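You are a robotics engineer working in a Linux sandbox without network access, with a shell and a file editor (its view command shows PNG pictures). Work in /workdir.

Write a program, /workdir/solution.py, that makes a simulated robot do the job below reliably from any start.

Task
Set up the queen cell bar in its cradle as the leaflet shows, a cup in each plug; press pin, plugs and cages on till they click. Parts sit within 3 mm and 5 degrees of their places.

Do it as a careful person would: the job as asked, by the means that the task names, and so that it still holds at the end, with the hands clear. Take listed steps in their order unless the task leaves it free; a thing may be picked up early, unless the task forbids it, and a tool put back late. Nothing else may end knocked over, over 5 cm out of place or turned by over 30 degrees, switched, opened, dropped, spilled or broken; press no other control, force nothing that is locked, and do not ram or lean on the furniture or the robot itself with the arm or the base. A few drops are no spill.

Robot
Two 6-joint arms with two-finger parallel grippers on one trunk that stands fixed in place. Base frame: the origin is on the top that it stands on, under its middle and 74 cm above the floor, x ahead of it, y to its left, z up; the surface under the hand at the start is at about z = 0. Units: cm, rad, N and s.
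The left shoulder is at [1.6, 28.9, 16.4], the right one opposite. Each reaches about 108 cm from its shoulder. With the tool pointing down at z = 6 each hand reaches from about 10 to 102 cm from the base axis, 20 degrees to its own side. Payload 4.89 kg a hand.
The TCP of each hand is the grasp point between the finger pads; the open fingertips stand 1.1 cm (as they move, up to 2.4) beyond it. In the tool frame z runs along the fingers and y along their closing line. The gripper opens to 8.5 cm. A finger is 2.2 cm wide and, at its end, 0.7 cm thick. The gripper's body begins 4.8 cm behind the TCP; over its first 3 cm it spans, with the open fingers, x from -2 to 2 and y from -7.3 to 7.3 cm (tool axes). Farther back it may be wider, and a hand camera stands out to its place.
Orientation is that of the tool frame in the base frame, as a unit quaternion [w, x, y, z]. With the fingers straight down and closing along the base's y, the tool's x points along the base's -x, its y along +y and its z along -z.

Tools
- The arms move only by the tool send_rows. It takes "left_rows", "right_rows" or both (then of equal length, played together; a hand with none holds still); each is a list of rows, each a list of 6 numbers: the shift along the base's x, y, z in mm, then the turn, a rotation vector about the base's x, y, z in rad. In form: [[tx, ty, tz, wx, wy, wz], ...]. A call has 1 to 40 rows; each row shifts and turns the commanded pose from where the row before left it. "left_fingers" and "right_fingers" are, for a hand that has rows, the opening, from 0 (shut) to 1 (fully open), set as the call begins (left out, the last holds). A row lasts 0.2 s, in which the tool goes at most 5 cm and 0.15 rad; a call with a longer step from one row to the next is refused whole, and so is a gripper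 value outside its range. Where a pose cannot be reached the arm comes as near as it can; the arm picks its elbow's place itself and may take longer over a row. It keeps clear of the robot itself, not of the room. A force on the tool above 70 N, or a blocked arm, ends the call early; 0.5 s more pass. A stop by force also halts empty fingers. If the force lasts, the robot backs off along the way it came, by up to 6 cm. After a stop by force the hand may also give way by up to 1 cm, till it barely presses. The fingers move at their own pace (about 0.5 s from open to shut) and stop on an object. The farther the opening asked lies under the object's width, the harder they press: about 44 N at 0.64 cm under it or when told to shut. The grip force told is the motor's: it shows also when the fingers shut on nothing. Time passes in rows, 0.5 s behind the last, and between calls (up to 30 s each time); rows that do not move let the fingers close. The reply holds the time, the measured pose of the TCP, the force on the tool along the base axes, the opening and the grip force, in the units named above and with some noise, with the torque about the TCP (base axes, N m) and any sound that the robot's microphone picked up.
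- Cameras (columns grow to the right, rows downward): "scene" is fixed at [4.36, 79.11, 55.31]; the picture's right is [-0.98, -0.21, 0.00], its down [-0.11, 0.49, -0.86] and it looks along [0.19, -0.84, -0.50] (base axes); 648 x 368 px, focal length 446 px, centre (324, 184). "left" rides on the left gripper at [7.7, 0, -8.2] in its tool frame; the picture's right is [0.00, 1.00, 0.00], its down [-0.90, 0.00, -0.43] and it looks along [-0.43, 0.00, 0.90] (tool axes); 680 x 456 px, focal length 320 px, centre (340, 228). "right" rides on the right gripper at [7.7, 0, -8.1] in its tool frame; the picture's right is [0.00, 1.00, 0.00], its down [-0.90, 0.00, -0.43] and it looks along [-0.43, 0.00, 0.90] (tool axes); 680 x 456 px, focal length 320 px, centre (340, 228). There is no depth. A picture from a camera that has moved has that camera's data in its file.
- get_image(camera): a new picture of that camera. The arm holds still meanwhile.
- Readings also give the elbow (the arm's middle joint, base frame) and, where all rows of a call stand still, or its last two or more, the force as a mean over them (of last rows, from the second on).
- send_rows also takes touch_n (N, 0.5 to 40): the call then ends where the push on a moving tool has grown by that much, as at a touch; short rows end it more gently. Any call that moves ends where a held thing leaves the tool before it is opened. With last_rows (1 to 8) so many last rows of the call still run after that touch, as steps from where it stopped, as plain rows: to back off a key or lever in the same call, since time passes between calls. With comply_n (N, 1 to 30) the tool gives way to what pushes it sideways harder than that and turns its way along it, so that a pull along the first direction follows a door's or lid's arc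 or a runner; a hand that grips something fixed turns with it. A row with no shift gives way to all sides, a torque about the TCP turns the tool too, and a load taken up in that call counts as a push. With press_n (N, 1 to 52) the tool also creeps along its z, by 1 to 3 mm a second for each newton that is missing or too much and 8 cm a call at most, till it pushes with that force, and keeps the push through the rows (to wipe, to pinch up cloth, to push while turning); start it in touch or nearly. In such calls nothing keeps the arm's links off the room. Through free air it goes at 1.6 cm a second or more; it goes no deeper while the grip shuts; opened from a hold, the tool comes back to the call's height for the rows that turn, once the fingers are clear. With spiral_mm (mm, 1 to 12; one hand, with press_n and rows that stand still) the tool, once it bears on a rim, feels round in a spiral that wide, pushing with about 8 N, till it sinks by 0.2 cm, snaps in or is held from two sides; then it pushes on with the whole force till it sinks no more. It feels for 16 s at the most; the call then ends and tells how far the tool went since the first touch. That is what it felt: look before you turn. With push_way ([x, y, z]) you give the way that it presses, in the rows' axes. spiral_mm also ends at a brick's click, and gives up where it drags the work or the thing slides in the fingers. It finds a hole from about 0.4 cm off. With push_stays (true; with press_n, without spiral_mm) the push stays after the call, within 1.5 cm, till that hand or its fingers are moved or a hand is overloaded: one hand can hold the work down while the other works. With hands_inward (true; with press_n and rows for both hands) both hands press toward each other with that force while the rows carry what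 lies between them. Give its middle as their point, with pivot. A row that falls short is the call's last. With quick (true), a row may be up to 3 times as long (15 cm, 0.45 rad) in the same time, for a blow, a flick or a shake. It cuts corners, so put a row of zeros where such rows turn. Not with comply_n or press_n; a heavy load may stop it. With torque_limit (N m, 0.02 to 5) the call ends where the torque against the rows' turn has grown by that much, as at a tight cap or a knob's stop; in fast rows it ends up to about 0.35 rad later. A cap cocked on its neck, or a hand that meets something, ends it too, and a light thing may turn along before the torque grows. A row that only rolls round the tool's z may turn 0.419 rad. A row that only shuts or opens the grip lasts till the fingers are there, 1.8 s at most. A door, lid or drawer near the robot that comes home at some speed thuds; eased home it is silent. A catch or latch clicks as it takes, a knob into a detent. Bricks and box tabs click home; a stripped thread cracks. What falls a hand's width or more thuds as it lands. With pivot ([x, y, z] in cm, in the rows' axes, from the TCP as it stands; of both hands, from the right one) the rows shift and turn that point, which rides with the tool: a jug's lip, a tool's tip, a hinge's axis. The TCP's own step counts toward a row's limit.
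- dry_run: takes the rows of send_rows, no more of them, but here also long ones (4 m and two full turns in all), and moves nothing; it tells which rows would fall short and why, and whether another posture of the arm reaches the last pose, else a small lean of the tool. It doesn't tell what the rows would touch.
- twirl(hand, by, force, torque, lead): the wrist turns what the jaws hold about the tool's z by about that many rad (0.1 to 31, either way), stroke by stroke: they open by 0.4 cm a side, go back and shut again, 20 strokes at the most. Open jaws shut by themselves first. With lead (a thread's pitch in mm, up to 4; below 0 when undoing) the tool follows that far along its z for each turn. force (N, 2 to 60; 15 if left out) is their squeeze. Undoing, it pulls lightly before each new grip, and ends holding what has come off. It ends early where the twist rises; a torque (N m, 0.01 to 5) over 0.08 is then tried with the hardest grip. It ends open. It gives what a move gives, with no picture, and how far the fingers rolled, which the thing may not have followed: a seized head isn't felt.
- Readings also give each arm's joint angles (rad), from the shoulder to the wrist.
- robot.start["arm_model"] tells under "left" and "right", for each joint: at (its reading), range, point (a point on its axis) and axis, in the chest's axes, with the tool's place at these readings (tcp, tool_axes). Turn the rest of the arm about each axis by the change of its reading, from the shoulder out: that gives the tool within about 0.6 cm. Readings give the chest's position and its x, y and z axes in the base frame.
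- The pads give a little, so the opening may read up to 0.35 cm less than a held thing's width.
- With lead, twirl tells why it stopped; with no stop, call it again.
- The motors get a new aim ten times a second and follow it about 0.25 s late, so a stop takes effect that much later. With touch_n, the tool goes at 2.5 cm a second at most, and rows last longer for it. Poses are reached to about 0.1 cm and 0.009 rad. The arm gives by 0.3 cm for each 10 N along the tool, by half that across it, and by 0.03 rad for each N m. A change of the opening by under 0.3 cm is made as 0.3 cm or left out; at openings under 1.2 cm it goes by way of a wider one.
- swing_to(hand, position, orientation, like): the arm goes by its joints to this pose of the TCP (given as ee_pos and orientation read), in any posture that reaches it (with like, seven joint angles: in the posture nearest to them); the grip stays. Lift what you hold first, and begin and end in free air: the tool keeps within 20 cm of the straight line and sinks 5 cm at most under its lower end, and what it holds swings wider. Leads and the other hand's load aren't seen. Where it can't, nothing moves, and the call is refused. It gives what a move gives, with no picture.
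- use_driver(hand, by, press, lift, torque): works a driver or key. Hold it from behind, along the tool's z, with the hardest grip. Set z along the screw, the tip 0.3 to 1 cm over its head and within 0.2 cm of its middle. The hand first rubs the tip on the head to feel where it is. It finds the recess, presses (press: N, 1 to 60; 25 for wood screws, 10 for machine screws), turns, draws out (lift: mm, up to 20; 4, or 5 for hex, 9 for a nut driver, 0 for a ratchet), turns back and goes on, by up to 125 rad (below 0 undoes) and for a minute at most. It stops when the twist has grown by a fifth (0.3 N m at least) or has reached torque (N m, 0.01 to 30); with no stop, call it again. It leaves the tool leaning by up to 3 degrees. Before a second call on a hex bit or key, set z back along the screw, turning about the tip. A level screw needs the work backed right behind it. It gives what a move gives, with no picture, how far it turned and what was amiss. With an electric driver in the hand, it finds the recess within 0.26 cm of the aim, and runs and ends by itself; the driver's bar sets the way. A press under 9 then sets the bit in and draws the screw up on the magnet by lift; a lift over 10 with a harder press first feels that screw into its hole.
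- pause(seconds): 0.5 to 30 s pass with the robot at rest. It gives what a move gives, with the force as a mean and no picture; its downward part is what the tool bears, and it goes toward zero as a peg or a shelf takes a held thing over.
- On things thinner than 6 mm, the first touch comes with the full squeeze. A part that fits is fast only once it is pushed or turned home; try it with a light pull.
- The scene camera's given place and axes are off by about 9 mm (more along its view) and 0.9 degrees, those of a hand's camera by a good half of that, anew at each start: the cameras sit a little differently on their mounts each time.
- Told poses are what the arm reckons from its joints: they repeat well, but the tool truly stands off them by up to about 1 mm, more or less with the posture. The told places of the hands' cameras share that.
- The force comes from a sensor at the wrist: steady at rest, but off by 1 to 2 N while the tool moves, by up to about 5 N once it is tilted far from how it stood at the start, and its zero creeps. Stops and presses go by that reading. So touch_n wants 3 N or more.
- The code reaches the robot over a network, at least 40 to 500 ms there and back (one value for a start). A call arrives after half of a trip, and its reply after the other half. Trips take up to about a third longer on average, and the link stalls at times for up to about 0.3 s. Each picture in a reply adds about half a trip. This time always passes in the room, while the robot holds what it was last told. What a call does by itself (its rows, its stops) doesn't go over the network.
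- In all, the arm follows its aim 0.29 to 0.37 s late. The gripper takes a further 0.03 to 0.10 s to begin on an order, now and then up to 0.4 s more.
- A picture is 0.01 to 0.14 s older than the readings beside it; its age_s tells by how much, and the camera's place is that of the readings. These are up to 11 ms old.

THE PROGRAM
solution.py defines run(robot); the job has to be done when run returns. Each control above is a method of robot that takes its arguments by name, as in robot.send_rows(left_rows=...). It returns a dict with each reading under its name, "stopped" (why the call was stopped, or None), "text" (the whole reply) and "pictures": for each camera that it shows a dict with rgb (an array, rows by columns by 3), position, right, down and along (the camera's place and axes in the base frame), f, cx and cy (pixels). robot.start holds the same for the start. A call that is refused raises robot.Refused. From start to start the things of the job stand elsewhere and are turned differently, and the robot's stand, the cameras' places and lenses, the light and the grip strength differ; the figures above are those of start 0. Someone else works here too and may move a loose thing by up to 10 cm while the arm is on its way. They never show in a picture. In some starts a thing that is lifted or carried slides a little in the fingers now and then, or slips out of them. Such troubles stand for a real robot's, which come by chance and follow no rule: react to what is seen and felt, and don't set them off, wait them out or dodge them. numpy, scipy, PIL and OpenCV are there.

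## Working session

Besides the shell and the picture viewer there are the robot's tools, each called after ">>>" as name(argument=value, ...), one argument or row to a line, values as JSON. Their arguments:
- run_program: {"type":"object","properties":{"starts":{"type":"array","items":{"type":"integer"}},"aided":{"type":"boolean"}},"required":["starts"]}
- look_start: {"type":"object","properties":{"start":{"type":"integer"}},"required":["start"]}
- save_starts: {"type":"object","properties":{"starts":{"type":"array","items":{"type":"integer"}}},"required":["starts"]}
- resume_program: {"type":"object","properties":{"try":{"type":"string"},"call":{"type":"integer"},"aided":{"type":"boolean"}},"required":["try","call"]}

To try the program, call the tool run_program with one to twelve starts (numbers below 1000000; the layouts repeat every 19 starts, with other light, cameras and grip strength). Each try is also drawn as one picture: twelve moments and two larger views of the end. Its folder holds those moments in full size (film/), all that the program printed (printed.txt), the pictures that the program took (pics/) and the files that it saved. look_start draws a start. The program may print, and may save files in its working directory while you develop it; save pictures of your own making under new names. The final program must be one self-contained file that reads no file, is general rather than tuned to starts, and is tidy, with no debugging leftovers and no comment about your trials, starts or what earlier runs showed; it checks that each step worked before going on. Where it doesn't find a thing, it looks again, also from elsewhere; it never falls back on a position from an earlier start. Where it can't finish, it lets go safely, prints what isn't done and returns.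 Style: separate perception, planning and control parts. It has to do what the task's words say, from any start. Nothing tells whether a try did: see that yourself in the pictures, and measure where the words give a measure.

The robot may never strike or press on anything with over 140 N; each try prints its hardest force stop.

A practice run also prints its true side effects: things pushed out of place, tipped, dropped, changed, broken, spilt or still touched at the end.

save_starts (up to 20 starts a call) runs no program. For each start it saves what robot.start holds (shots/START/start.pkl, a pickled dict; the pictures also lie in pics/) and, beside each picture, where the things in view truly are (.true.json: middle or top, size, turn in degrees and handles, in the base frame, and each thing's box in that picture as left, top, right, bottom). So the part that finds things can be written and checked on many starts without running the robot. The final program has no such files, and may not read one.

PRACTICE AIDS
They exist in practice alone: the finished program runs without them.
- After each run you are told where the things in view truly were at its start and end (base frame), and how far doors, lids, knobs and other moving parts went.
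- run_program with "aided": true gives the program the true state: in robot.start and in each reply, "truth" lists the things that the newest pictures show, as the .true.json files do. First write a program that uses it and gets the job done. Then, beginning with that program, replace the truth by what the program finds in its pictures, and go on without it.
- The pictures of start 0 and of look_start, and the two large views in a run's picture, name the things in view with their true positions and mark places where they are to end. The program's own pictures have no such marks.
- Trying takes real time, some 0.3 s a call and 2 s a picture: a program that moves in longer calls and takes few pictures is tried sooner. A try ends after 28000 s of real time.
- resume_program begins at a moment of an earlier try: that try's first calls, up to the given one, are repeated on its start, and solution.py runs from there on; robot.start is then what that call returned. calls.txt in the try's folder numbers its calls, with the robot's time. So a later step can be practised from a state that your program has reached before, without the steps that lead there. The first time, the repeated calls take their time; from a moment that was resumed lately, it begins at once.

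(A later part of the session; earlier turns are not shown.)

```bash
cd /workdir && cat src/g_ctrl.py
```

```text
# =============================================================================
# Control
# =============================================================================

class Setback(Exception):
    """A step did not go as planned; the job looks again and tries anew."""


class Unfinished(Exception):
    """The job cannot be carried further."""


class Arm:
    """One arm with its hand and camera.  Both arms share the latest readings."""

    STILL = [0.0] * 6
    TAPS = [radius * heading(2 * np.pi * (i + 0.5) / count) for radius, count in ((0, 1), (0.17, 6), (0.33, 11))
            for i in range(count)]

    def __init__(self, robot, name, readings):
        self.robot, self.name, self.readings = robot, name, readings
        self.model = Kinematics(robot.start["arm_model"][name], robot.start["chest position"])
        self.rest_pose = self.model.pose_at(1.0, -0.3, 1.1)
        self.camera = Camera()
        self.clicked = False
        self.force_zero = 0.0

    @property
    def pose(self):
        w, x, y, z = self.readings[f"{self.name}_orientation"]
        return Pose(self.camera.lift + self.readings[f"{self.name}_ee_pos"], Rotation.from_quat([x, y, z, w]).as_matrix())

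    @property
    def opening(self):
        return float(np.clip(self.readings[f"{self.name}_opening"], 0, FULL_OPENING))

    @property
    def spheres(self):
        return self.model.spheres(self.pose, self.opening)

    @property
    def is_resting(self):
        return np.linalg.norm(self.pose.p - self.rest_pose.p) < 2

    def send(self, rows, opening=None, **options):
        options[f"{self.name}_rows"] = np.array(rows, float).tolist()
        if opening is not None:
            options[f"{self.name}_fingers"] = float(np.clip(opening / FULL_OPENING, 0, 1))
        try:
            reply = self.robot.send_rows(**options)
        except self.robot.Refused as refusal:
            raise Setback(f"a move was refused ({refusal})") from refusal
        self.readings.update(reply)
        self.clicked |= any(sound in str(reply.get("heard")) for sound in ("snap", "click"))
        return reply

    @staticmethod
    def rows_through(steps):
        p, R = poses_along(steps)
        turns = Rotation.from_matrix(R[1:] @ R[:-1].transpose(0, 2, 1)).as_rotvec()
        return np.hstack([10 * np.diff(p, axis=0), turns])

    def accepts(self, route):
        """Asks the robot whether it can follow a route that starts where the hand is."""
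        for coarseness in (1, 1.5, 2.5, 4, 8):
            legs = [divided(a, b, 6 * coarseness, 0.25 * coarseness)[1:] for a, b in zip(route, route[1:])]
            rows = self.rows_through(np.vstack([route[0], *legs]))
            if len(rows) <= 40:
                break
        try:
            return "fall short" not in self.robot.dry_run(**{f"{self.name}_rows": rows.tolist()})["text"]
        except self.robot.Refused:
            return False

    def go(self, corner, yaw_now, pace, **options):
        """Moves straight to a corner of a route and comes to rest; tells whether it got there.

        pace is in cm a row.  yaw_now tells in which winding of the route's yaw the hand stands.
        """
        here = coordinates(self.pose)
        here[3] = yaw_now + wrap(here[3] - yaw_now)
        rows = [*self.rows_through(divided(here, corner, pace, 0.13)), self.STILL]
        for first in range(0, len(rows), 40):
            if self.send(rows[first:first + 40], **options)["stopped"]:
                return False
        return np.linalg.norm(self.pose.p - corner[:3]) < 0.6

    def follow(self, route):
        for a, b in zip(route, route[1:]):
            if np.abs(b - a).max() > 1e-6 and not self.go(b, a[3], 4.0):
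                raise Setback(f"the {self.name} arm was held up on its way")

    def move(self, pose, pace=2.0, **options):
        """A short straight move; tells whether it got there."""
        corner = coordinates(pose)
        return self.go(corner, corner[3], pace, **options)

    def settle_at(self, pose):
        """Corrects what the servos leave over."""
        for _ in range(3):
            if self.pose.is_near(pose, 0.05, 0.007) or not self.move(pose):
                break

    def set_fingers(self, opening):
        if abs(opening - self.opening) > 0.05:
            self.send([self.STILL] * 3, opening)

    def holds(self, width, squeeze):
        return width - min(0.45, 0.6 * squeeze) < self.opening < width + 0.3

    def close_on(self, grasp, width, squeeze):
        """Feels its way from the stand-off to a grasp pose and shuts the fingers."""
        near = stand_off(grasp, 1.0)
        self.move(near, 0.5, touch_n=6)
        if self.pose.is_near(near, 0.3, 0.05):
            self.settle_at(near)
            if self.move(grasp, 0.25, touch_n=5) and not self.pose.is_near(grasp, 0.06, 0.02):
                self.move(grasp, 0.25, touch_n=5)
        if not self.pose.is_near(grasp, 0.35, 0.05):
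            raise Setback("the fingers met something on their way in")
        self.set_fingers(width - squeeze)
        if not self.holds(width, squeeze):
            raise Setback(f"the fingers shut to {self.opening:.2f} cm on what should be {width:.2f} cm wide")

    def tare(self):
        """Notes what the force sensor reads in free air."""
        self.force_zero = self.send([self.STILL] * 3)[f"{self.name}_ft_force"][2]

    def bear_down(self, force, rows=8, **options):
        """Pushes straight down; returns the level at which the hand ends."""
        self.send([self.STILL] * rows, press_n=max(1.0, force + self.force_zero), push_way=[0, 0, -1], **options)
        return self.pose.p[2]

    def tap(self, home, rim):
        """Hops over the rim's level to a spot and bears on it lightly; returns the level at which the hand ends."""
        self.move(self.pose.shifted((rim + 0.5 - self.pose.p[2]) * UP))
        self.move(home.shifted((rim + 0.5 - home.p[2]) * UP))
        self.move(home.shifted((rim - 0.3 - home.p[2]) * UP), 0.1, touch_n=3)
        return self.bear_down(4)

    def tap_in(self, home, shape):
        """Finds a narrow seat by light taps round the aim, then presses; tells whether the thing went in."""
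        if not shape.short and self.bear_down(shape.press) < home.p[2] + 0.25:
            return True
        rim = self.tap(home.shifted((0.45, 0, 0)), self.pose.p[2] + 0.1)
        for shift in self.TAPS:
            level = self.tap(home.shifted(shift), rim)
            rim = max(rim, level)
            if level < rim - 0.1 and self.bear_down(shape.press) < rim - 0.27:
                return True
        return False

    def spiral_in(self, home, shape):
        """Finds a seat by a spiral on its rim, then presses; tells whether the thing went in."""
        width = self.opening
        for share, spiral in ((1.0, 3), (1.0, 0), (1.3, 5), (1.3, 0)):
            touch = self.pose
            height = touch.p[2] - home.p[2]
            if self.clicked or not shape.clicks and height < 0.1 or self.opening < width - 0.25:
                break
            if spiral and height > 0.35:
                level = self.bear_down(share * shape.press, 3, spiral_mm=spiral)
                if not self.clicked and level > touch.p[2] - 0.2:
                    self.move(touch)
            elif not spiral and height < 1.0:
                self.bear_down(share * shape.press)
        return self.clicked or self.pose.p[2] < home.p[2] + 0.55

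    def press_home(self, home, shape):
        """Lowers what it holds into its seat and presses; tells whether it is in far enough to be let go."""
        self.clicked = False
        self.tare()
        entry = home.shifted(1.15 * UP)
        if self.move(entry, 0.5, touch_n=4):
            self.settle_at(entry)
            self.move(home.shifted(-0.2 * UP), 0.15, touch_n=4)
        if self.pose.p[2] > home.p[2] + 1.9:
            return False
        return self.tap_in(home, shape) if shape.is_slender else self.spiral_in(home, shape)

    def press_on(self, home, forces):
        """Presses on a thing with the shut fingertips till it clicks; returns how far over the home pose they end."""
        self.clicked = False
        self.tare()
        self.move(home.shifted(1.5 * UP), 1.0, touch_n=4)
        self.move(home.shifted(-0.3 * UP), 0.2, touch_n=4)
        for force in forces:
            if not self.clicked and self.pose.p[2] - home.p[2] < 0.75:
                self.bear_down(force)
        height = self.pose.p[2] - home.p[2]
        self.move(home.shifted(Planner.STAND_OFF * UP))
        return height

    def back_off(self, opening):
        """Lets go and draws the hand back."""
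        self.set_fingers(opening)
        self.move(stand_off(self.pose, Planner.STAND_OFF))

    def view(self, other):
        links = np.concatenate(list(self.model.solve(*stacked([self.pose]))[2].values()), axis=1)[0]
        picture = self.robot.get_image(camera=self.name)["pictures"][self.name]
        return View(picture, self.camera, self.pose, self.opening, np.vstack([links, other.spheres]))
```

```bash
cd /workdir && cat src/h_job.py
```

```text
# =============================================================================
# The job
# =============================================================================

class Job:
    """Looks over the bench, then fills the seats in the leaflet's order, checking each step."""

    STEPS = (BAR, PIN, PLUG, CUP, CAGE)
    TRIES_PER_SEAT = 16
    SURVEY_HEIGHT = 41.0
    # Views of the cradle for a right hand: yaw, tilt, distance, and the point aimed at along the cradle.
    CALIBRATION = ((0, 0.445, 22, 0), (0, 0, 15, 9), (-1.4, 0, 17, -8), (1.5, 0.9, 19, 8),
                   (2.6, 0.3, 20, -3), (-0.6, 0.6, 14, -10), (1.2, -0.2, 18, 0))

    def __init__(self, robot):
        readings = dict(robot.start)
        self.arms = {name: Arm(robot, name, readings) for name in ("left", "right")}
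        self.arm = self.arms["left"]  # the arm that is out; the other one rests
        self.bench = self.planner = None
        self.held = None  # shape and grip of what the hand carries
        self.is_check_due = False  # whether something may have upset what is in the cradle
        grid = np.array(offsets(x=np.arange(8, 80, 2.0), y=np.arange(-84, 84, 2.0)))[:, :2]
        self.keep_out = np.column_stack([grid, np.where(grid[:, 0] > 50, Bench.TALL_CLUTTER, 5)])

    # ---- moving about

    def other(self, arm):
        return next(other for other in self.arms.values() if other is not arm)

    def clearance(self, arm):
        return Clearance(arm.model, self.other(arm).spheres, self.bench.obstacles() if self.bench else self.keep_out)

    def drive(self, arm, goal):
        load = None
        if self.held and arm is self.arm:
            shape, grip = self.held
            load = grip.load(shape)
        for route in itertools.islice(Router(self.clearance(arm), arm.opening, load).routes(arm.pose, goal), 8):
            if arm.accepts(route):
                return arm.follow(route)
        raise Setback(f"the {arm.name} arm has no free way")

    def park(self, arm):
        if not arm.is_resting:
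            self.drive(arm, arm.rest_pose)

    def travel(self, name, goal, opening=None):
        """Brings one hand to a pose, with the other arm parked."""
        self.park(self.other(self.arms[name]))
        self.arm = self.arms[name]
        if opening is not None and opening < self.arm.opening:
            self.arm.set_fingers(opening)
        self.drive(self.arm, goal)
        if opening is not None:
            self.arm.set_fingers(opening)

    # ---- looking

    def view(self):
        return self.arm.view(self.other(self.arm))

    def look(self):
        view = self.view()
        self.bench.take_in(view)
        return view

    def views_from(self, name, poses):
        """Pictures from those of the poses that the hand can safely take."""
        views = []
        for pose in poses:
            self.park(self.other(self.arms[name]))
            room, body = self.clearance(self.arms[name]).along([pose], FULL_OPENING)
            if room > 0.5 and body > 0:
                with contextlib.suppress(Setback):
                    self.travel(name, pose, FULL_OPENING)
                    views.append(self.view())
        return views

    def look_at(self, point, distance, angles):
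        """A picture of a place by whichever hand gets there well; None if neither does."""
        options = self.planner.viewpoints(point, distance, angles, FULL_OPENING)
        for _, name, pose in sorted(options, key=lambda row: -row[0] - 0.4 * (row[1] == self.arm.name))[:4]:
            with contextlib.suppress(Setback):
                self.travel(name, pose, FULL_OPENING)
                return self.look()
        return None

    def look_round(self, point, distance):
        """Yields pictures of a place: from above, then aslant from four sides."""
        bearings = self.bench.cradle.yaw + np.radians((55, 235, 125, 305))
        yield from filter(None, (self.look_at(point, distance, angles) for angles in (from_above(), *map(aslant, bearings))))

    def overview(self, shift):
        views = []
        for name, stations in (("left", (32, 4)), ("right", (-42, -15))):
            poses = [Pose((x, y + shift, self.SURVEY_HEIGHT) - tool_axes(0, tilt) @ CAMERA_MOUNT.p, tool_axes(0, tilt))
                     for y in stations for x, tilt in ((28, 0.445), (38, 0))]
            views += self.views_from(name, poses)
        return views

    def calibrate_hand(self, name, cradle):
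        side, views = self.arms[name].model.mirror[1], []
        for swing in (0, 0.5, -0.5):
            views += self.views_from(name, [
                viewpoint(cradle.apply(np.array([side * along, 0, 2])), distance, side * yaw + swing, tilt)
                for yaw, tilt, distance, along in self.CALIBRATION])
            if len(views) >= 5:
                pose, support = calibrate(views, cradle)
                if support > 0.5:
                    return pose, views
        raise Setback(f"the {name} camera could not be matched to the cradle")

    def survey(self):
        """Finds the cradle, calibrates both cameras on it, and maps the bench."""
        for arm in self.arms.values():
            arm.move(arm.pose.shifted(max(0, 36 - arm.pose.p[2]) * UP), 4.0)
        wide, cradle = [], None
        for shift in (0, 9, -9):
            wide += self.overview(shift)
            if wide and (cradle := find_cradle(wide)):
                break
        else:
            raise Setback("the cradle was not found")
        if leaflet := find_leaflet(wide):
            self.keep_out[:, 2] = 5
            self.keep_out = np.vstack([self.keep_out, leaflet.cloud, leaflet.cloud - (2, 0, 0)])
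        poses, close = zip(*(self.calibrate_hand(name, cradle) for name in ("right", "left")))
        cradle = level_pose(*(poses[0].p + poses[1].p) / 2, poses[0].yaw + wrap(poses[1].yaw - poses[0].yaw) / 2)
        for pose, views in zip(poses, close):
            views[0].camera.lift = views[0].camera.lift + cradle.p - pose.p
        self.bench = Bench(cradle, find_leaflet(wide))
        self.planner = Planner({name: arm.model for name, arm in self.arms.items()},
                               {name: arm.model.spheres(arm.rest_pose, FULL_OPENING) for name, arm in self.arms.items()},
                               self.bench)
        if bar := find_bar(wide):
            self.bench.enter(bar)
        for view in wide + close[0] + close[1]:
            self.bench.take_in(view)

    def search_round(self, shape, point, count, pictures=5):
        """Looks at a place from ever more sides till so many loose things of a kind are known; tells whether they are."""
        point, views = point * (1, 1, 0) + UP, []
        distance, reach = {BAR: (32, 30), CAGE: (28, 20)}.get(shape, (24, 16))
        around = itertools.islice(self.look_round(point, distance), pictures)
        while len(self.bench.loose_ones(shape)) < count:
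            if not (view := next(around, None)):
                return False
            views.append(view)
            if len(views) >= 3 and len(self.bench.loose_ones(shape)) < count:
                if thing := find_anyhow(views, shape, point, reach, self.bench):
                    self.bench.enter(thing)
        return True

    def track_down(self, shape, point, count):
        """Searches where a thing was last known to be, and along the cradle if that is near."""
        places = [point]
        if self.bench.from_cradle(point) < 10:
            places += sorted(self.bench.cradle_places(), key=lambda place: np.linalg.norm(place - point))
        return any(self.search_round(shape, place, count) for place in places)

    def search(self, shape):
        """Looks for a thing all over the bench: from above, then from all sides."""
        grid = [np.array([x, y, 0.0]) for x, ys in ((20, range(-66, 67, 22)), (44, range(66, -67, -22))) for y in ys]
        self.bench.mirages.clear()
        for pictures, places in ((1, grid), (5, self.bench.cradle_places() + grid)):
            if any(self.search_round(shape, place, 1, pictures) for place in places):
                return
        raise Unfinished(f"no loose {shape.name} can be found")

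    def inspect(self, shape, seat):
        """Sees a thing in its seat, with more looks if the first leaves doubt; None if it is not there."""
        sightings = []
        for sighting in self.bar_sightings(seat) if shape is BAR else self.part_sightings(shape, seat):
            if sighting.support > 0.45 and (sighting.is_in(seat) or shape.clicks):
                return sighting
            sightings.append(sighting)
        return max((sighting for sighting in sightings if sighting.support > 0.4), key=lambda s: s.support, default=None)

    def part_sightings(self, shape, seat):
        across = (self.look_at(seat.p + UP, 17, aslant(self.bench.cradle.yaw + side)) for side in (np.pi / 2, -np.pi / 2))
        for view in filter(None, itertools.chain([self.view()], across)):
            yield locate_seated(view, Thing(shape, seat), view.blocked)

    def bar_sightings(self, seat):
        others = [thing for thing in self.bench.things if thing.shape is not BAR]
        views = []
        for view in self.look_round(seat.p, 26):
            views.append(view)
            if len(views) >= 3:
                yield locate_freely(views, Thing(BAR, seat), others)

    # ---- handling

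    def confirm(self, old):
        """Looks at a thing from the stand-off and returns it as it lies now."""
        count = len(self.bench.loose_ones(old.shape))
        view = self.look()
        if thing := self.bench.confirmed(view, old):
            return thing
        self.track_down(old.shape, old.middle, count)
        raise Setback("it is not where it was seen")

    def take(self, transfer):
        shape, grip, planned = transfer.thing.shape, transfer.grip, transfer.thing.pose
        grasp = transfer.pick.pose @ grip.tool
        with self.shunning(grasp):
            self.travel(transfer.arm, stand_off(grasp, Planner.STAND_OFF), transfer.pick.opening)
        thing = self.confirm(transfer.thing)
        pose = thing.pose @ planned.inverse() @ transfer.pick.pose
        stop = self.planner.best_stop(self.planner.clearance_at(transfer.arm, thing), shape, [pose], grip)
        if not pose.is_near(transfer.pick.pose, 1.5, 0.25) or not stop or stop.merit < transfer.pick.merit - 1:
            raise Setback("it lies otherwise than planned for")
        grasp = pose @ grip.tool
        self.arm.set_fingers(stop.opening)
        self.arm.move(stand_off(grasp, 4.0))
        try:
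            with self.shunning(grasp):
                self.arm.close_on(grasp, grip.width, shape.squeeze)
        except Setback:
            self.arm.back_off(stop.opening)
            self.look()
            raise
        self.bench.loose.remove(thing)
        self.held = shape, Grip(pose.inverse() @ self.arm.pose, grip.width)

    @contextlib.contextmanager
    def shunning(self, tool):
        """If the step fails, later plans keep away from this tool pose."""
        try:
            yield
        except Setback:
            self.planner.shunned.append(tool)
            raise

    def check_grip(self, tolerance):
        """Sees how the thing sits in the fingers now; a slide within the tolerance is left to the touch."""
        shape, grip = self.held
        if not self.arm.holds(grip.width, shape.squeeze):
            raise Setback("it left the fingers")
        sighting = locate_held(self.view(), Thing(shape, self.arm.pose @ grip.tool.inverse()))
        if sighting.support > 0.35 and np.linalg.norm(sighting.offset * (1, 0, 0.7, 0, 2, 0)) > tolerance:
            grip = Grip(sighting.thing.pose.inverse() @ self.arm.pose, grip.width)
            self.held = shape, grip
        return grip

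    def hover_over(self, stop, height, clearance, tolerance=0.35):
        """Carries the held thing over a stop and sets it straight there; returns the stop as it is now to be."""
        shape, grip = self.held
        for _ in range(3):
            tool = stop.pose @ grip.tool
            with self.shunning(tool):
                self.travel(self.arm.name, tool.shifted(height * UP))
            grip = self.check_grip(tolerance)
            stop = (self.planner.best_stop(clearance, shape, [stop.pose], grip)
                    or self.planner.best_stop(clearance, shape, Planner.spun(shape, stop.pose), grip))
            if not stop:
                break
            hover = (stop.pose @ grip.tool).shifted(height * UP)
            if self.arm.pose.is_near(hover, 0.8, 0.12):
                self.arm.move(hover)
                return stop
        raise Setback("it cannot be put there as it is held")

    def set_down(self, stop):
        stop = self.hover_over(stop, Planner.LIFT, self.planner.clearance(self.arm.name))
        shape, grip = self.held
        self.arm.move((stop.pose @ grip.tool).shifted(0.8 * UP), 1.0)
        self.arm.move((stop.pose @ grip.tool).shifted(-0.4 * UP), 0.15, touch_n=3)
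        self.arm.back_off(stop.opening)
        self.held = None
        if shape is BAR:
            self.track_down(BAR, stop.pose.p, 1)  # it may have tipped over
        else:
            self.bench.enter(Thing(shape, stop.pose))
            self.look()

    def insert(self, stop, seat):
        """Puts the held thing into its seat and lets go; returns whether it clicked."""
        shape = self.held[0]
        clearance = self.planner.clearance(self.arm.name, seat=Thing(shape, seat))
        for tolerance in (0.35, 0.12, 0.12):
            stop = self.hover_over(stop, shape.hover, clearance, tolerance)
            home = (stop.pose @ self.held[1].tool).shifted(-shape.short * UP)
            is_in = self.arm.press_home(home, shape)
            if not self.arm.holds(self.held[1].width, shape.squeeze):
                raise Setback("it left the fingers")
            if is_in:
                self.arm.back_off(stop.opening)
                self.held = None
                return self.arm.clicked
            self.arm.move(self.arm.pose.shifted((home.p[2] + shape.hover - self.arm.pose.p[2]) * UP), 1.0)
        self.planner.shunned.append(home)
        raise Setback("it did not find its seat")

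    def press_on(self, thing, seat):
        """Presses a part that stands in its seat the rest of the way; returns whether it is home."""
        for name, home in self.planner.pressing_poses(thing, seat, self.arm.name):
            with contextlib.suppress(Setback):
                self.travel(name, home.shifted(Planner.STAND_OFF * UP), 0.0)
                height = self.arm.press_on(home, (25, 34, 42) if thing.shape.clicks else (thing.shape.press,))
                return self.arm.clicked or height < 0.12
        return False

    def seat(self, transfer, seat):
        """Puts the held thing into its seat and makes sure that it is home."""
        shape = transfer.thing.shape
        clicked = self.insert(transfer.place, seat)
        if not (shape.clicks and clicked):
            if not (sighting := self.inspect(shape, seat)):
                self.track_down(shape, seat.p, len(self.bench.loose_ones(shape)) + 1)
                raise Setback("it is not seen in its seat")
            if shape.clicks or not sighting.is_in(seat):
                if shape is BAR or not self.press_on(sighting.thing, seat):
                    self.bench.enter(sighting.thing)
                    raise Setback("it is not home yet")
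        self.bench.seated.append(Thing(shape, seat))

    def carry_out(self, transfer, seat):
        thing = transfer.thing
        lift = max(Planner.LIFT, thing.shape.hover) if self.bench.seat_under(thing) else Planner.LIFT
        self.take(transfer)
        if not self.arm.move(self.arm.pose.shifted(lift * UP)):
            raise Setback("lifting it was cut short")
        if transfer.to_seat:
            self.seat(transfer, seat)
        else:
            self.set_down(transfer.place)

    # ---- putting things right

    def recover(self):
        """After a setback: sets down what the hand still holds, or finds where it fell."""
        self.is_check_due |= self.bench.from_cradle(self.arm.pose.p) < 5 and bool(self.held)
        if not self.held:
            return
        shape, grip = self.held
        if self.arm.holds(grip.width, shape.squeeze) and (stop := self.planner.way_to_table(self.arm.name, shape, grip)):
            with contextlib.suppress(Setback):
                return self.set_down(stop)
        point = (self.arm.pose @ grip.tool.inverse()).apply(shape.middle)
        self.held = None
        self.is_check_due |= self.bench.from_cradle(point) < 10
        if self.arm.opening > grip.width - min(0.45, 0.6 * shape.squeeze):
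            self.arm.move(self.arm.pose.shifted((1.0 - self.arm.pose.p[2]) * UP), 0.5, touch_n=4)
            self.arm.back_off(self.arm.opening + 1.0)
        self.find_fallen(shape, point)

    def find_fallen(self, shape, point):
        """Searches for a fallen thing, keeping the hand higher than it can stand."""
        height = 14.0 if shape is CAGE else 9.0
        with contextlib.suppress(Setback):
            self.drive(self.arm, self.arm.pose.shifted(max(0, height + 5 - self.arm.pose.p[2]) * UP))
        with self.bench.fenced_off(point, min(height, self.arm.pose.p[2] - 4)):
            self.track_down(shape, point, len(self.bench.loose_ones(shape)) + 1)

    def press_in_place(self, thing):
        """Presses a loose part home if it stands in its seat; tells whether that was done."""
        seat = self.bench.seat_under(thing)
        if not seat or not self.press_on(thing, seat):
            return False
        self.bench.loose.remove(thing)
        self.bench.seated.append(Thing(thing.shape, seat))
        return True

    def check_cups(self):
        """Nothing holds a cup fast, so those that no cage covers are looked at again."""
        for cup in self.bench.uncovered_cups():
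            sighting = self.inspect(CUP, cup.pose)
            if not sighting or not sighting.is_in(cup.pose):
                self.bench.seated.remove(cup)
                if sighting:
                    self.bench.enter(sighting.thing)
                else:
                    self.track_down(CUP, cup.middle, len(self.bench.loose_ones(CUP)) + 1)

    def check_bar(self):
        """Tells whether the bar lies flat in the cradle.  If not, a bare one is to be set anew, else it is pressed down."""
        bar, *parts = self.bench.seated
        for may_press in (True, False):
            sighting = self.inspect(BAR, bar.pose)
            if sighting and sighting.is_in(bar.pose):
                return True
            if not parts:
                self.bench.seated.clear()
                self.track_down(BAR, bar.middle, 1)
                break
            if may_press:
                self.press_on(parts[0], parts[0].pose)
        return False

    # ---- the steps

    def advance(self, shape, seat):
        """One try at a seat, or one move that prepares it.  What lies loose on the cradle comes first."""
        strays = self.bench.strays()[:1]
        if strays and self.press_in_place(strays[0]):
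            return
        if self.is_check_due and self.bench.seated and not strays:
            self.is_check_due = False
            self.check_bar()
            return self.check_cups()
        if not strays and not self.bench.loose_ones(shape):
            return self.search(shape)
        things = strays or self.bench.loose_ones(shape)
        if things[0].shape is shape:
            transfer = self.planner.next_transfer(things, seat, self.arm.name)
        else:
            transfer = self.planner.putting_aside(things[0])
        if not transfer:
            count = len(self.bench.loose_ones(things[0].shape))
            self.bench.loose.remove(things[0])
            self.track_down(things[0].shape, things[0].middle, count)
            raise Setback("no hand has room to take it")
        self.carry_out(transfer, seat)

    def open_seats(self):
        return [(shape, seat) for shape in self.STEPS for seat in self.bench.open_seats(shape)]

    def assemble(self):
        fewest, tries = np.inf, 0
        while seats := self.open_seats():
            shape, seat = seats[0]
            if len(seats) < fewest:
                fewest, tries = len(seats), 0
                self.planner.shunned.clear()
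            if (tries := tries + 1) > self.TRIES_PER_SEAT:
                raise Unfinished(f"a {shape.name} could not be seated")
            try:
                self.advance(shape, seat)
            except Setback as setback:
                print(f"While seating a {shape.name}: {setback}.")
                self.recover()
        if not self.check_bar():
            raise Unfinished("the bar is not seen to lie flat in its cradle")

    def clear_hands(self):
        for arm in (self.arm, self.other(self.arm)):
            try:
                self.park(arm)
            except Setback:
                arm.move(arm.pose.shifted(8 * UP), 0.5, touch_n=6)

    def left_undone(self):
        counts = {shape: len(self.bench.open_seats(shape)) if self.bench else len(Bench.places(shape))
                  for shape in self.STEPS}
        return [f"{count} x {shape.name}" for shape, count in counts.items() if count]


def run(robot):
    job = Job(robot)
    try:
        job.survey()
        job.assemble()
        outcome = "The cell bar is set up."
    except (Setback, Unfinished) as reason:
        outcome = f"Stopped: {reason}.  Not seated: {', '.join(job.left_undone()) or 'nothing'}."
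    job.clear_hands()
    print(outcome)
```

```bash
cd /workdir && cat rec.py inject.py exp_drop.py ed.py rv.py lg.sh sm.py t22.py t23.py
```

```text
# development recorder (never part of the final program)
import pickle,time,sys
np.set_printoptions(suppress=True,linewidth=200,precision=2)
_run=run
def _pk(t): return (getattr(t.shape,'name','leaflet'),t.pose.p,t.pose.R,t.detail)
def run(robot):
    LOG=open('log.txt','w'); REC=open('rec.pkl','wb'); S=dict(n=0,truth=None,job=None,t=0)
    def log(*a): print(*a,file=LOG,flush=True)
    def rec(**k): pickle.dump(k,REC); REC.flush()
    class Proxy:
        Refused=robot.Refused; start=robot.start
        def send_rows(s,**k):
            r=robot.send_rows(**k); h='left' if 'left_rows' in k else 'right'; S['t']=r['time_s']
            o={a:b for a,b in k.items() if 'rows' not in a}
            if o or r['stopped'] or r.get('heard') or 'leant' in r['text']:
                ex={a:b for a,b in r.items() if 'went' in a or a=='heard' or 'leant' in a or 'reach' in a}
                log('    send',r['time_s'],h,o,'->',r[h+'_ee_pos'],'F',r[h+'_ft_force'],'w',r[h+'_opening'],r[h+'_grasp_force'],ex,(r['stopped'] or '')[:110].replace('the force on the tool changed by as much as was asked; the commanded pose now lies on','TOUCH'))
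            return r
        def dry_run(s,**k):
            r=robot.dry_run(**k)
            if 'fall short' in r['text']: log('    DRY refused',r['text'][:300])
            return r
        def get_image(s,**k):
            r=robot.get_image(**k); S['n']+=1; S['truth']=r.get('truth'); S['pic']={a:b for a,b in r['pictures'][k['camera']].items() if a!='rgb'}; return r
    G=globals(); NM={'bar':'cell bar','cup':'cell cup','plug':'cup plug','cage':'queen cage','pin':'year pin'}
    def true(t):
        T=[x for x in S['truth'] or [] if x['name']==NM[t.shape.name]]
        if not T: return ''
        x=min(T,key=lambda x:np.linalg.norm(x['centre']-t.middle)); return f"err {(t.pose.apply(.9*UP) if t.shape is BAR else t.middle)-x['centre']} true {x['centre']} yaw {x['yaw']} tilt {x['tilt']}"
    def wrapf(obj,name,after=None,before=None):
        d=G if obj is None else None; f=G[name] if obj is None else getattr(obj,name)
        def g(*a,**k):
            if before: before(*a,**k)
            t=time.process_time(); r=f(*a,**k)
            if after: after(r,time.process_time()-t,*a,**k)
            return r
        if obj is None: G[name]=g
        else: setattr(obj,name,g)
    def a_view(v,dt,arm,o):
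        v.n=S['n']; rec(kind='view',n=v.n,hand=arm.name,pic=S['pic'],tool=(v.tool.p,v.tool.R),opening=v.opening,spheres=v.robot_spheres,truth=S['truth'],t=S['t'],
            cam=(v.camera.correction.p,v.camera.correction.R,v.camera.lift,v.camera.table_tone))
    wrapf(Arm,'view',a_view)
    for nm in ('locate_resting','locate_held','locate_seated'):
        def a_loc(s,dt,v,t,*a,nm=nm):
            if sys._getframe(2).f_code.co_name in ('likeliest','<listcomp>','<genexpr>'): return
            log(f'  {nm} #{v.n} {t.shape.name} off {s.offset} sup {s.support:.2f} ev {s.evidence:.2f} st {s.thing.stance} {dt:.1f}s',true(s.thing),'GUESS '+true(t).split('true')[0] if nm=='locate_held' else ''); rec(kind=nm,n=v.n,thing=_pk(t),found=_pk(s.thing),support=s.support,offset=s.offset)
        wrapf(None,nm,a_loc)
    def a_in(r,dt,b,v,*a): rec(kind='bench',n=v.n,fixed=[_pk(t) for t in b.fixed],loose=[_pk(t) for t in b.loose],seated=[_pk(t) for t in b.seated],bare=np.packbits(b.bare),covered=np.packbits(b.covered))
    wrapf(Bench,'take_in',a_in)
    def ang(p): return np.degrees(tool_angles(p.R)).round()[:2]
    def a_plan(w,dt,P,things,seat,arm):
        shape=things[0].shape
        log(f'PLAN t={S["t"]} {shape.name} seat {seat.p} loose {len(P.bench.loose_ones(shape))}/{len(P.bench.loose)} {dt:.1f}s',w and f'{w.arm} {"seat" if w.to_seat else "RELOC"} at {w.thing.middle} st {w.thing.stance} m={w.merit:.2f} g={w.grip.merit:.2f} w={w.grip.width} pick {ang(w.pick.pose@w.grip.tool)} {w.pick.merit:.2f} o={w.pick.opening:.1f} place {ang(w.place.pose@w.grip.tool)} {w.place.merit:.2f} o={w.place.opening:.1f}')
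    wrapf(Planner,'next_transfer',a_plan)
    wrapf(None,'calibrate',lambda r,dt,V,c:log('calibrate',len(V),r[0].p,round(np.degrees(r[0].yaw),2),round(r[1],2),'corr',V[0].camera.correction.p,'lift',V[0].camera.lift))
    wrapf(Arm,'press_home',lambda r,dt,a,home,*x:log(f'  press_home {x[0].name} ok={r} h={a.pose.p[2]-home.p[2]:.2f} clicked={a.clicked} lateral {(a.pose.p-home.p)[:2]}'))
    wrapf(Arm,'press_on',lambda r,dt,a,home,*x:log(f'  press_on h={r:.2f} clicked={a.clicked}'))
    wrapf(Job,'search',before=lambda j,s:log('SEARCH ALL',s.name))
    wrapf(Job,'search_round',lambda r,dt,j,s,p,c,n=5:log('  search_round',s.name,p,c,n,'->',r,'#%d'%S['n'],[f'{t.middle} st {t.stance} {true(t)}' for t in j.bench.loose_ones(s)[-1:]]))
    wrapf(Job,'find_fallen',before=lambda j,s,p:log('FALLEN',s.name,p,'#%d'%S['n']))
    wrapf(Job,'check_bar',lambda r,dt,j:log('check_bar',r,'#%d'%S['n']))
    wrapf(Job,'check_cups',lambda r,dt,j:log('check_cups',len(j.bench.uncovered_cups()),'#%d'%S['n']))
    def a_any(t,dt,V,shape,point,reach,b):
        log(f'  find_anyhow {shape.name} {[v.n for v in V]} {dt:.0f}s',t and f'{t.middle} axis {t.pose.axis} {true(t)}'); rec(kind='anyhow',n=V[-1].n,views=[v.n for v in V],point=point,shape=shape.name,found=t and _pk(t))
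    wrapf(None,'find_anyhow',a_any)
    def a_free(s,dt,V,t,o):
        if sys._getframe(2).f_code.co_name=='bar_sightings': log(f'  bar seen {[v.n for v in V]} off {s.offset} sup {s.support:.2f} in={s.is_in(t.pose)} rise {s.thing.cloud[:,2].max()-t.cloud[:,2].max():.2f}',true(s.thing))
    wrapf(None,'locate_freely',a_free)
    for nm in ('putting_aside','righting','clearing'): wrapf(Planner,nm,lambda w,dt,P,t,nm=nm:log('  '+nm,t.shape.name,t.middle,t.pose.axis,f'{dt:.0f}s',w and f'{w.arm} m={w.merit:.2f} to {w.place.pose.p} {w.place.pose.axis}'))
    wrapf(Job,'survey',lambda r,dt,j:log('survey done',S['t'],sorted(t.shape.name for t in j.bench.loose)))
    init=Setback.__init__
    def sb(s,m): init(s,m); log('SETBACK',S['t'],'#%d'%S['n'],m)
    Setback.__init__=sb
    _run(Proxy()); log('END',S['t'],S['n'],'cpu',round(time.process_time()))
# practice only: lets things fall on purpose
RNG=np.random.default_rng()
FAULT=dict(chance=lambda job,shape:0.0,span=(0.3,1.0),job=None)
_drive=Job.drive; _follow=Arm.follow
def _drive2(job,arm,goal):
    FAULT['now']=bool(job.held) and arm is job.arm and np.linalg.norm(goal.p-arm.pose.p)>6 and RNG.random()<FAULT['chance'](job,job.held[0]); FAULT['job']=job
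    return _drive(job,arm,goal)
def _follow2(arm,route):
    if not FAULT.get('now'): return _follow(arm,route)
    FAULT['now']=False; shape,grip=FAULT['job'].held
    steps=np.vstack([route[0],*[divided(a,b,4.0,0.13)[1:] for a,b in zip(route,route[1:])]]); rows=list(Arm.rows_through(steps))
    k=max(1,int(round(len(rows)*RNG.uniform(*FAULT['span']))))
    for f in range(0,k,40): arm.send(rows[f:min(k,f+40)])
    print('INJECT drop',shape.name,(arm.pose@grip.tool.inverse()).apply(shape.middle).round(1))
    arm.send(rows[k:k+2]+[Arm.STILL]*3,grip.width+1.5); arm.send([Arm.STILL]*4,grip.width-shape.squeeze)
    raise Setback('the arm was held up on its way')
Job.drive=_drive2; Arm.follow=_follow2
# practice only: up to three drops a run, the kinds chosen by the start
_plain=run
def run(robot):
    key=int(round(abs(robot.start['scene_key'] if 'scene_key' in robot.start else robot.start['pictures']['scene']['position'][0])*1000))
    global RNG; RNG=np.random.default_rng(key)
    left=dict(bar=int(RNG.random()<.6),pin=int(RNG.random()<.5),plug=1,cup=1,cage=int(RNG.random()<.7))
    def chance(job,shape):
        if left[shape.name] and RNG.random()<(.4 if shape.name in('plug','cup','cage') else 1): left[shape.name]-=1; return 1.0
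        return 0.0
    FAULT.update(chance=chance,span=(0.4,1.0)); _plain(robot)
def sub(p,*pairs):
    p='/workdir/'+p; s=open(p).read()
    for a,b in pairs:
        if isinstance(a,tuple):
            assert s.count(a[0])==1,(p,a[0],s.count(a[0])); i=s.index(a[0]); j=s.index(a[1],i+1) if a[1] else len(s); s=s[:i]+b+s[j:]
        else:
            assert s.count(a)==1,(p,a,s.count(a)); s=s.replace(a,b)
    open(p,'w').write(s)
from devlib import *
SH={s.name:s for s in (BAR,PIN,PLUG,CUP,CAGE,CRADLE)}; SH['leaflet']=LEAFLET
def th(t): return Thing(SH[t[0]],Pose(t[1],t[2]),t[3])
class Run:
    def __init__(s,d):
        s.d=d='/workdir/runs/'+d; s.R=[]
        f=open(d+'/rec.pkl','rb')
        while True:
            try: s.R.append(pickle.load(f))
            except Exception: break
        s.files=[x for x in sorted(glob.glob(d+'/pics/*.png'),key=lambda x:int(os.path.basename(x).split('_')[0])) if not os.path.basename(x).startswith('000')]
        s.V={r['n']:r for r in s.R if r['kind']=='view'}
    def view(s,n):
        r=s.V[n]; last=[x for x in s.V.values() if x['hand']==r['hand']][-1]['cam']
        c=Camera(); c.correction=Pose(last[0],last[1]); c.lift=last[2]; c.table_tone=last[3]
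        rgb=cv2.imread(s.files[n-1])[:,:,::-1].copy()
        v=View(dict(r['pic'],rgb=rgb),c,Pose(*r['tool']),r['opening'],r['spheres']); v.rgb=rgb; v.truth=r['truth']; v.n=n; return v
    def kind(s,k): return [r for r in s.R if r['kind']==k]
    def bench(s,n):
        r=[r for r in s.kind('bench') if r['n']<=n][-1]; F=[th(t) for t in r['fixed']]
        b=Bench(F[0].pose,F[1] if len(F)>1 else None); b.loose=[th(t) for t in r['loose']]; b.seated=[th(t) for t in r['seated']]
        sh=b.bare.shape
        if len(r["bare"])*8>=sh[0]*sh[1]: b.bare,b.covered=(np.unpackbits(r[k])[:sh[0]*sh[1]].reshape(sh)>0 for k in('bare','covered'))
        return b
def planner(b): return Planner(KIN,{h:k.spheres(k.pose_at(1,-.3,1.1),8.5) for h,k in KIN.items()},b)
def label(im,t): cv2.putText(im,t,(3,14),0,.5,(0,255,255),1); return im
def auto(v,things,size=360):
    w=max(30,min(220,.75*v.scale_at(things[0].middle)*max(2.5,getattr(things[0].shape,'length',29)))); return zoom(v,things,w=w,s=size/2/w)
if __name__=='__main__':
    R=Run(sys.argv[1]); ims=[]
    for n in map(int,sys.argv[2:]):
        v=R.view(abs(n)); L=[r for r in R.R if r['kind'].startswith('locate') and r['n']==n]
        if L: ims+=[label(auto(v,[th(L[0]['thing'])],456),f'#{n} guess'),label(auto(v,[th(L[0]['found'])],456),f"fit {L[0]['support']:.2f}")]
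        else: ims.append(label(bgr(v),f'#{abs(n)}'))
    mont(ims,'v/m.jpg',min(len(ims),4 if ims[0].shape[1]<500 else 3))
#!/bin/bash
# lg.sh run from to [width]
sed -n "$2,$3p" runs/$1/log.txt | sed -E 's/stopped in row [0-9]+ \([a-z]+ hand\): //; s/the force on the tool changed by as much as was asked.*/TOUCH/; s/.push_way.: .0, 0, -1.//; s/it sank and bears.*/SANK/; s/.the [a-z]+ tool went since the first touch.:/went/; s/    send//; s/(right|left) //; s/[{}'"'"']//g; s/([0-9]\.[0-9]{2})[0-9]+/\1/g' | cut -c1-${4:-220}
# summary of runs: in-hand errors of the guess, presses, setbacks
import sys,glob,re,numpy as np
for d in sorted(glob.glob(f'/workdir/runs/{sys.argv[1]}*')):
    print('==',d[14:])
    for l in open(d+'/log.txt'):
        l=l.rstrip()
        if 'locate_held' in l:
            f=lambda k:np.array(re.search(k+r' \[([^\]]*)\]',l).group(1).split(),float) if re.search(k+r' \[',l) else np.zeros(3)
            g,o=f('GUESS err'),f('off'); m=re.search(r'tilt (\d+)',l); tilt=int(m.group(1)) if m else -1
            if np.linalg.norm(g)>.25 or np.linalg.norm(o*(1,0,.7,0,2,0))>.22 or tilt>2 and tilt<85: print(l[2:200])
        elif 'press_on' in l and ('False' in l or 'pin' not in last): print(l)
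        elif 'press_home' in l:
            last=l
            h=float(re.search(r'h=(\S+)',l).group(1))
            if abs(h)>.25 and 'pin' not in l and 'cage' not in l or h>.55: print(l)
        elif re.search('SETBACK|DRY',l) and 'no hand has room' not in l: print(l[:200])
        elif 'survey done' in l and l.count("'")!=28: print(l)
        elif 'calibrate' in l and float(l.split('corr')[0].split()[-1])<.72: print(l)
# confirm views: flip evidence and the bar's colour misfit
from rv import *
import collections
out=[]
for d in sys.argv[1:]:
  for dd in sorted(glob.glob(f'/workdir/runs/{d}*')):
    R=Run(dd[14:])
    for r in R.kind('locate_resting'):
        v=R.view(r['n']); t=th(r['thing']); b=R.bench(r['n']); others=b.fixed[:1]+b.seated
        s=locate_resting(v,t,v.blocked,others)
        T=[x for x in v.truth or [] if NAMES.get(x['name']) is t.shape]
        x=min(T,key=lambda x:np.linalg.norm(x['centre']-t.middle)) if T else None
        err=x and np.linalg.norm((x['centre']-s.thing.middle)[:2]).round(2)
        if t.shape is BAR: continue
        if t.shape is BAR:
            mis=colour_misfit([v],s.thing,others); al=[]
            for dx in (6,-6,7,-7,3,-3):
                a=locate_resting(v,Thing(BAR,s.thing.pose@level_pose(dx,0,0)),v.blocked,others); al.append((round(a.support,2),round(colour_misfit([v],a.thing,others),2)))
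            print(dd[14:],r['n'],'BAR sup %.2f mis %.2f'%(s.support,mis),'err',err,'tilt',x and x['tilt'],str(al).replace('np.float64',''),flush=True)
        else:
            f=locate_resting(v,t.flipped,v.blocked,others)
            out.append((dd[14:],r['n'],t.shape.name,t.stance,s.support,f.support,f.evidence-s.evidence,err,x and x['tilt']))
pickle.dump(out,open('v/t22_%s.pkl'%sys.argv[1],'wb'))
import pickle,glob,numpy as np
O=sum((pickle.load(open(f,'rb')) for f in glob.glob('/workdir/v/t22_*.pkl')),[])
for k in sorted({(o[2],o[3],o[8]==180) for o in O}):
    L=sorted([o for o in O if (o[2],o[3],o[8]==180)==k],key=lambda o:-o[6]); d=np.array([o[6] for o in L]); s=np.array([o[4] for o in L])
    print(k,len(L),'dEv pct',np.percentile(d,[0,25,50,75,95,100]).round(2),'sup',np.percentile(s,[0,5,50,100]).round(2))
    for o in L[:3]: print('    ',o[0],o[1],'sup %.2f flip %.2f dEv %.2f'%o[4:7],o[7:])
```

```bash
cd /workdir && grep -n "press_on\|press_home\|SETBACK\|PLAN\|FALLEN" runs/025_start32/log.txt | cut -c1-200 | head -70; echo; grep -h "press_on" runs/02[345]*/log.txt | awk '{print $2,$3}' | sort | uniq -c
```

```text
4:PLAN t=74.1 bar seat [ 37.48 -10.04   2.6 ] loose 1/14 0.1s left seat at [ 12.55 -24.24   0.5 ] st 1 m=3.43 g=-0.00 w=2.5 pick [-148.    0.] 1.50 o=3.8 place [-90.   0.] 1.93 o=3.8
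17:  press_home bar ok=True h=-0.02 clicked=False lateral [ 0.01 -0.01]
21:PLAN t=136.5 pin seat [ 37.48 -10.04   2.8 ] loose 1/13 0.9s left seat at [ 44.66 -21.77   0.79] st 0 m=1.83 g=-1.06 w=1.58 pick [-85. -35.] 1.43 o=2.9 place [-90.  55.] 1.46 o=2.9
35:  press_home pin ok=True h=0.35 clicked=False lateral [ 0.01 -0.19]
36:SETBACK 179.9 #25 it left the fingers
37:FALLEN pin [ 37.49 -10.22   4.16] #25
41:PLAN t=197.8 pin seat [ 37.48 -10.04   2.8 ] loose 1/13 17.3s right RELOC at [37.15 -8.93  4.37] st 0 m=1.85 g=-1.16 w=2.0 pick [48. -0.] 1.12 o=3.3 place [135.   0.] 1.89 o=3.3
56:PLAN t=272.2 pin seat [ 37.48 -10.04   2.8 ] loose 1/13 0.4s right seat at [23.98  7.91  0.79] st 0 m=2.62 g=-1.06 w=1.58 pick [45. 60.] 1.90 o=2.9 place [ 90. -30.] 1.78 o=2.9
76:  press_home pin ok=True h=0.34 clicked=False lateral [0.02 0.15]
86:  press_on h=-0.05 clicked=True
87:PLAN t=363.4 plug seat [ 37.48 -19.54   3.7 ] loose 4/12 1.1s right seat at [46.77 19.45  1.1 ] st 1 m=3.42 g=-0.48 w=2.1 pick [45. -0.] 1.95 o=3.4 place [-0.  0.] 1.95 o=3.4
98:  press_home plug ok=True h=-0.06 clicked=True lateral [-0.06  0.13]
100:PLAN t=402.4 plug seat [ 37.48 -13.54   3.7 ] loose 3/11 0.6s right seat at [24.48 19.55  1.1 ] st 1 m=3.40 g=-0.48 w=2.1 pick [60. -0.] 1.95 o=3.4 place [75.  0.] 1.93 o=3.4
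111:  press_home plug ok=True h=0.02 clicked=True lateral [-0.01  0.08]
113:PLAN t=434.7 plug seat [37.49 -6.54  3.7 ] loose 2/10 0.5s right seat at [18.36  0.54  1.1 ] st 1 m=3.40 g=-0.48 w=2.1 pick [60.  0.] 1.95 o=3.4 place [75.  0.] 1.93 o=3.4
121:SETBACK 454.6 #44 the arm was held up on its way
122:FALLEN plug [34.25 -5.39  7.12] #44
128:PLAN t=473.1 plug seat [37.49 -6.54  3.7 ] loose 2/10 0.4s right seat at [17.78  1.72  1.1 ] st 1 m=3.37 g=-0.48 w=2.1 pick [60.  0.] 1.95 o=3.4 place [105.   0.] 1.90 o=3.4
141:  press_home plug ok=True h=0.05 clicked=False lateral [ 0.04 -0.03]
150:  press_on h=0.08 clicked=False
151:PLAN t=531.6 plug seat [37.49 -0.54  3.7 ] loose 1/9 0.2s left seat at [62.81 18.26  1.1 ] st 1 m=3.42 g=-0.48 w=2.1 pick [-15.  -0.] 1.95 o=3.4 place [-60.   0.] 1.95 o=3.4
162:  press_home plug ok=True h=-0.03 clicked=True lateral [0.05 0.  ]
164:PLAN t=568.1 cup seat [ 37.48 -19.54   5.3 ] loose 4/8 0.9s left seat at [18.   16.32  0.85] st 1 m=3.74 g=-0.16 w=1.18 pick [-30.   0.] 1.95 o=2.5 place [-45.   0.] 1.95 o=2.5
176:  press_home cup ok=True h=0.02 clicked=False lateral [ 0.01 -0.06]
179:PLAN t=604.8 cup seat [ 37.48 -13.54   5.3 ] loose 3/7 0.4s left seat at [33.13 36.96  0.85] st 1 m=3.70 g=-0.16 w=1.18 pick [15.  0.] 1.91 o=2.5 place [-45.   0.] 1.95 o=2.5
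188:SETBACK 627.0 #57 the arm was held up on its way
189:FALLEN cup [35.82  5.93  9.13] #57
196:PLAN t=646.3 cup seat [ 37.48 -13.54   5.3 ] loose 3/7 0.3s left seat at [12.07 -4.51  0.85] st 1 m=3.30 g=-0.29 w=1.18 pick [-75.  15.] 1.64 o=2.5 place [-75.  15.] 1.94 o=2.5
207:  press_home cup ok=True h=-0.00 clicked=False lateral [ 0.04 -0.07]
210:PLAN t=678.2 cup seat [37.49 -6.54  5.3 ] loose 2/6 5.6s right RELOC at [21.19 -2.99  0.59] st 0 m=0.58 g=-1.18 w=1.18 pick [ 11. -25.] 1.48 o=2.5 place [60. 65.] 0.29 o=2.5
220:PLAN t=716.9 cup seat [37.49 -6.54  5.3 ] loose 2/6 0.3s right seat at [24.05  0.07  0.85] st 1 m=3.74 g=-0.16 w=1.18 pick [45.  0.] 1.95 o=2.5 place [30.  0.] 1.95 o=2.5
269:  press_home cup ok=False h=0.69 clicked=False lateral [ 0.36 -0.1 ]
312:  press_home cup ok=False h=0.70 clicked=False lateral [ 0.37 -0.09]
355:  press_home cup ok=False h=0.69 clicked=False lateral [ 0.39 -0.07]
356:SETBACK 1148.3 #72 it did not find its seat
366:PLAN t=1173.9 cup seat [37.49 -6.54  5.3 ] loose 2/6 0.2s right seat at [26.07 11.92  0.85] st 1 m=3.73 g=-0.16 w=1.18 pick [60.  0.] 1.95 o=2.5 place [60.  0.] 1.94 o=2.5
416:  press_home cup ok=False h=0.70 clicked=False lateral [ 0.31 -0.01]
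459:  press_home cup ok=False h=0.70 clicked=False lateral [ 0.3  -0.08]
502:  press_home cup ok=False h=0.70 clicked=False lateral [ 0.34 -0.11]
503:SETBACK 1600.1 #83 it did not find its seat
513:PLAN t=1625.7 cup seat [37.49 -6.54  5.3 ] loose 2/6 0.2s right seat at [26.05 11.88  0.85] st 1 m=3.73 g=-0.16 w=1.18 pick [60.  0.] 1.95 o=2.5 place [-0.  0.] 1.94 o=2.5
563:  press_home cup ok=False h=0.68 clicked=False lateral [ 0.31 -0.08]
606:  press_home cup ok=False h=0.82 clicked=False lateral [ 0.3  -0.11]
649:  press_home cup ok=False h=0.82 clicked=False lateral [ 0.32 -0.07]
650:SETBACK 2054.7 #94 it did not find its seat
660:PLAN t=2080.7 cup seat [37.49 -6.54  5.3 ] loose 2/6 0.2s right seat at [25.99 12.02  0.85] st 1 m=3.71 g=-0.16 w=1.18 pick [60.  0.] 1.95 o=2.5 place [90.  0.] 1.92 o=2.5
709:  press_home cup ok=False h=0.70 clicked=False lateral [ 0.34 -0.09]
752:  press_home cup ok=False h=0.69 clicked=False lateral [ 0.3  -0.03]
795:  press_home cup ok=False h=0.69 clicked=False lateral [ 0.36 -0.01]
796:SETBACK 2514.8 #105 it did not find its seat
806:PLAN t=2540.6 cup seat [37.49 -6.54  5.3 ] loose 2/6 0.3s right seat at [26.04 11.98  0.85] st 1 m=3.70 g=-0.16 w=1.18 pick [60.  0.] 1.95 o=2.5 place [-30.   0.] 1.91 o=2.5
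856:  press_home cup ok=False h=0.70 clicked=False lateral [ 0.38 -0.02]
899:  press_home cup ok=False h=0.70 clicked=False lateral [ 0.31 -0.06]
942:  press_home cup ok=False h=0.81 clicked=False lateral [ 0.28 -0.08]
943:SETBACK 2975.6 #116 it did not find its seat
953:PLAN t=3002.3 cup seat [37.49 -6.54  5.3 ] loose 2/6 0.2s right seat at [26.06 12.03  0.85] st 1 m=3.67 g=-0.16 w=1.18 pick [60.  0.] 1.95 o=2.5 place [120.   0.] 1.88 o=2.5
1002:  press_home cup ok=False h=0.70 clicked=False lateral [ 0.31 -0.08]
1045:  press_home cup ok=False h=0.70 clicked=False lateral [ 0.31 -0.11]
1088:  press_home cup ok=False h=0.87 clicked=False lateral [ 0.36 -0.14]
1089:SETBACK 3435.6 #127 it did not find its seat
1099:PLAN t=3461.7 cup seat [37.49 -6.54  5.3 ] loose 2/6 0.2s right seat at [25.97 11.95  0.85] st 1 m=3.66 g=-0.16 w=1.18 pick [60.  0.] 1.95 o=2.5 place [-60.   0.] 1.87 o=2.5
1148:  press_home cup ok=False h=0.71 clicked=False lateral [ 0.39 -0.13]
1191:  press_home cup ok=False h=0.72 clicked=False lateral [ 0.34 -0.11]
1234:  press_home cup ok=False h=0.69 clicked=False lateral [ 0.4  -0.05]
1235:SETBACK 3894.5 #138 it did not find its seat
1245:PLAN t=3921.8 cup seat [37.49 -6.54  5.3 ] loose 2/6 0.2s right seat at [26.05 11.97  0.85] st 1 m=3.61 g=-0.16 w=1.18 pick [60.  0.] 1.95 o=2.5 place [150.   0.] 1.82 o=2.5
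1294:  press_home cup ok=False h=0.71 clicked=False lateral [ 0.34 -0.14]
1337:  press_home cup ok=False h=0.70 clicked=False lateral [ 0.28 -0.04]
1380:  press_home cup ok=False h=0.93 clicked=False lateral [ 0.35 -0.03]
1381:SETBACK 4352.0 #149 it did not find its seat

      6 h=-0.01 clicked=True
      2 h=-0.02 clicked=True
      2 h=-0.03 clicked=True
      2 h=-0.04 clicked=True
      1 h=-0.05 clicked=True
      2 h=0.01 clicked=True
      1 h=0.02 clicked=False
      3 h=0.02 clicked=True
      1 h=0.03 clicked=True
      1 h=0.06 clicked=False
      1 h=0.08 clicked=False
      1 h=0.09 clicked=False
```

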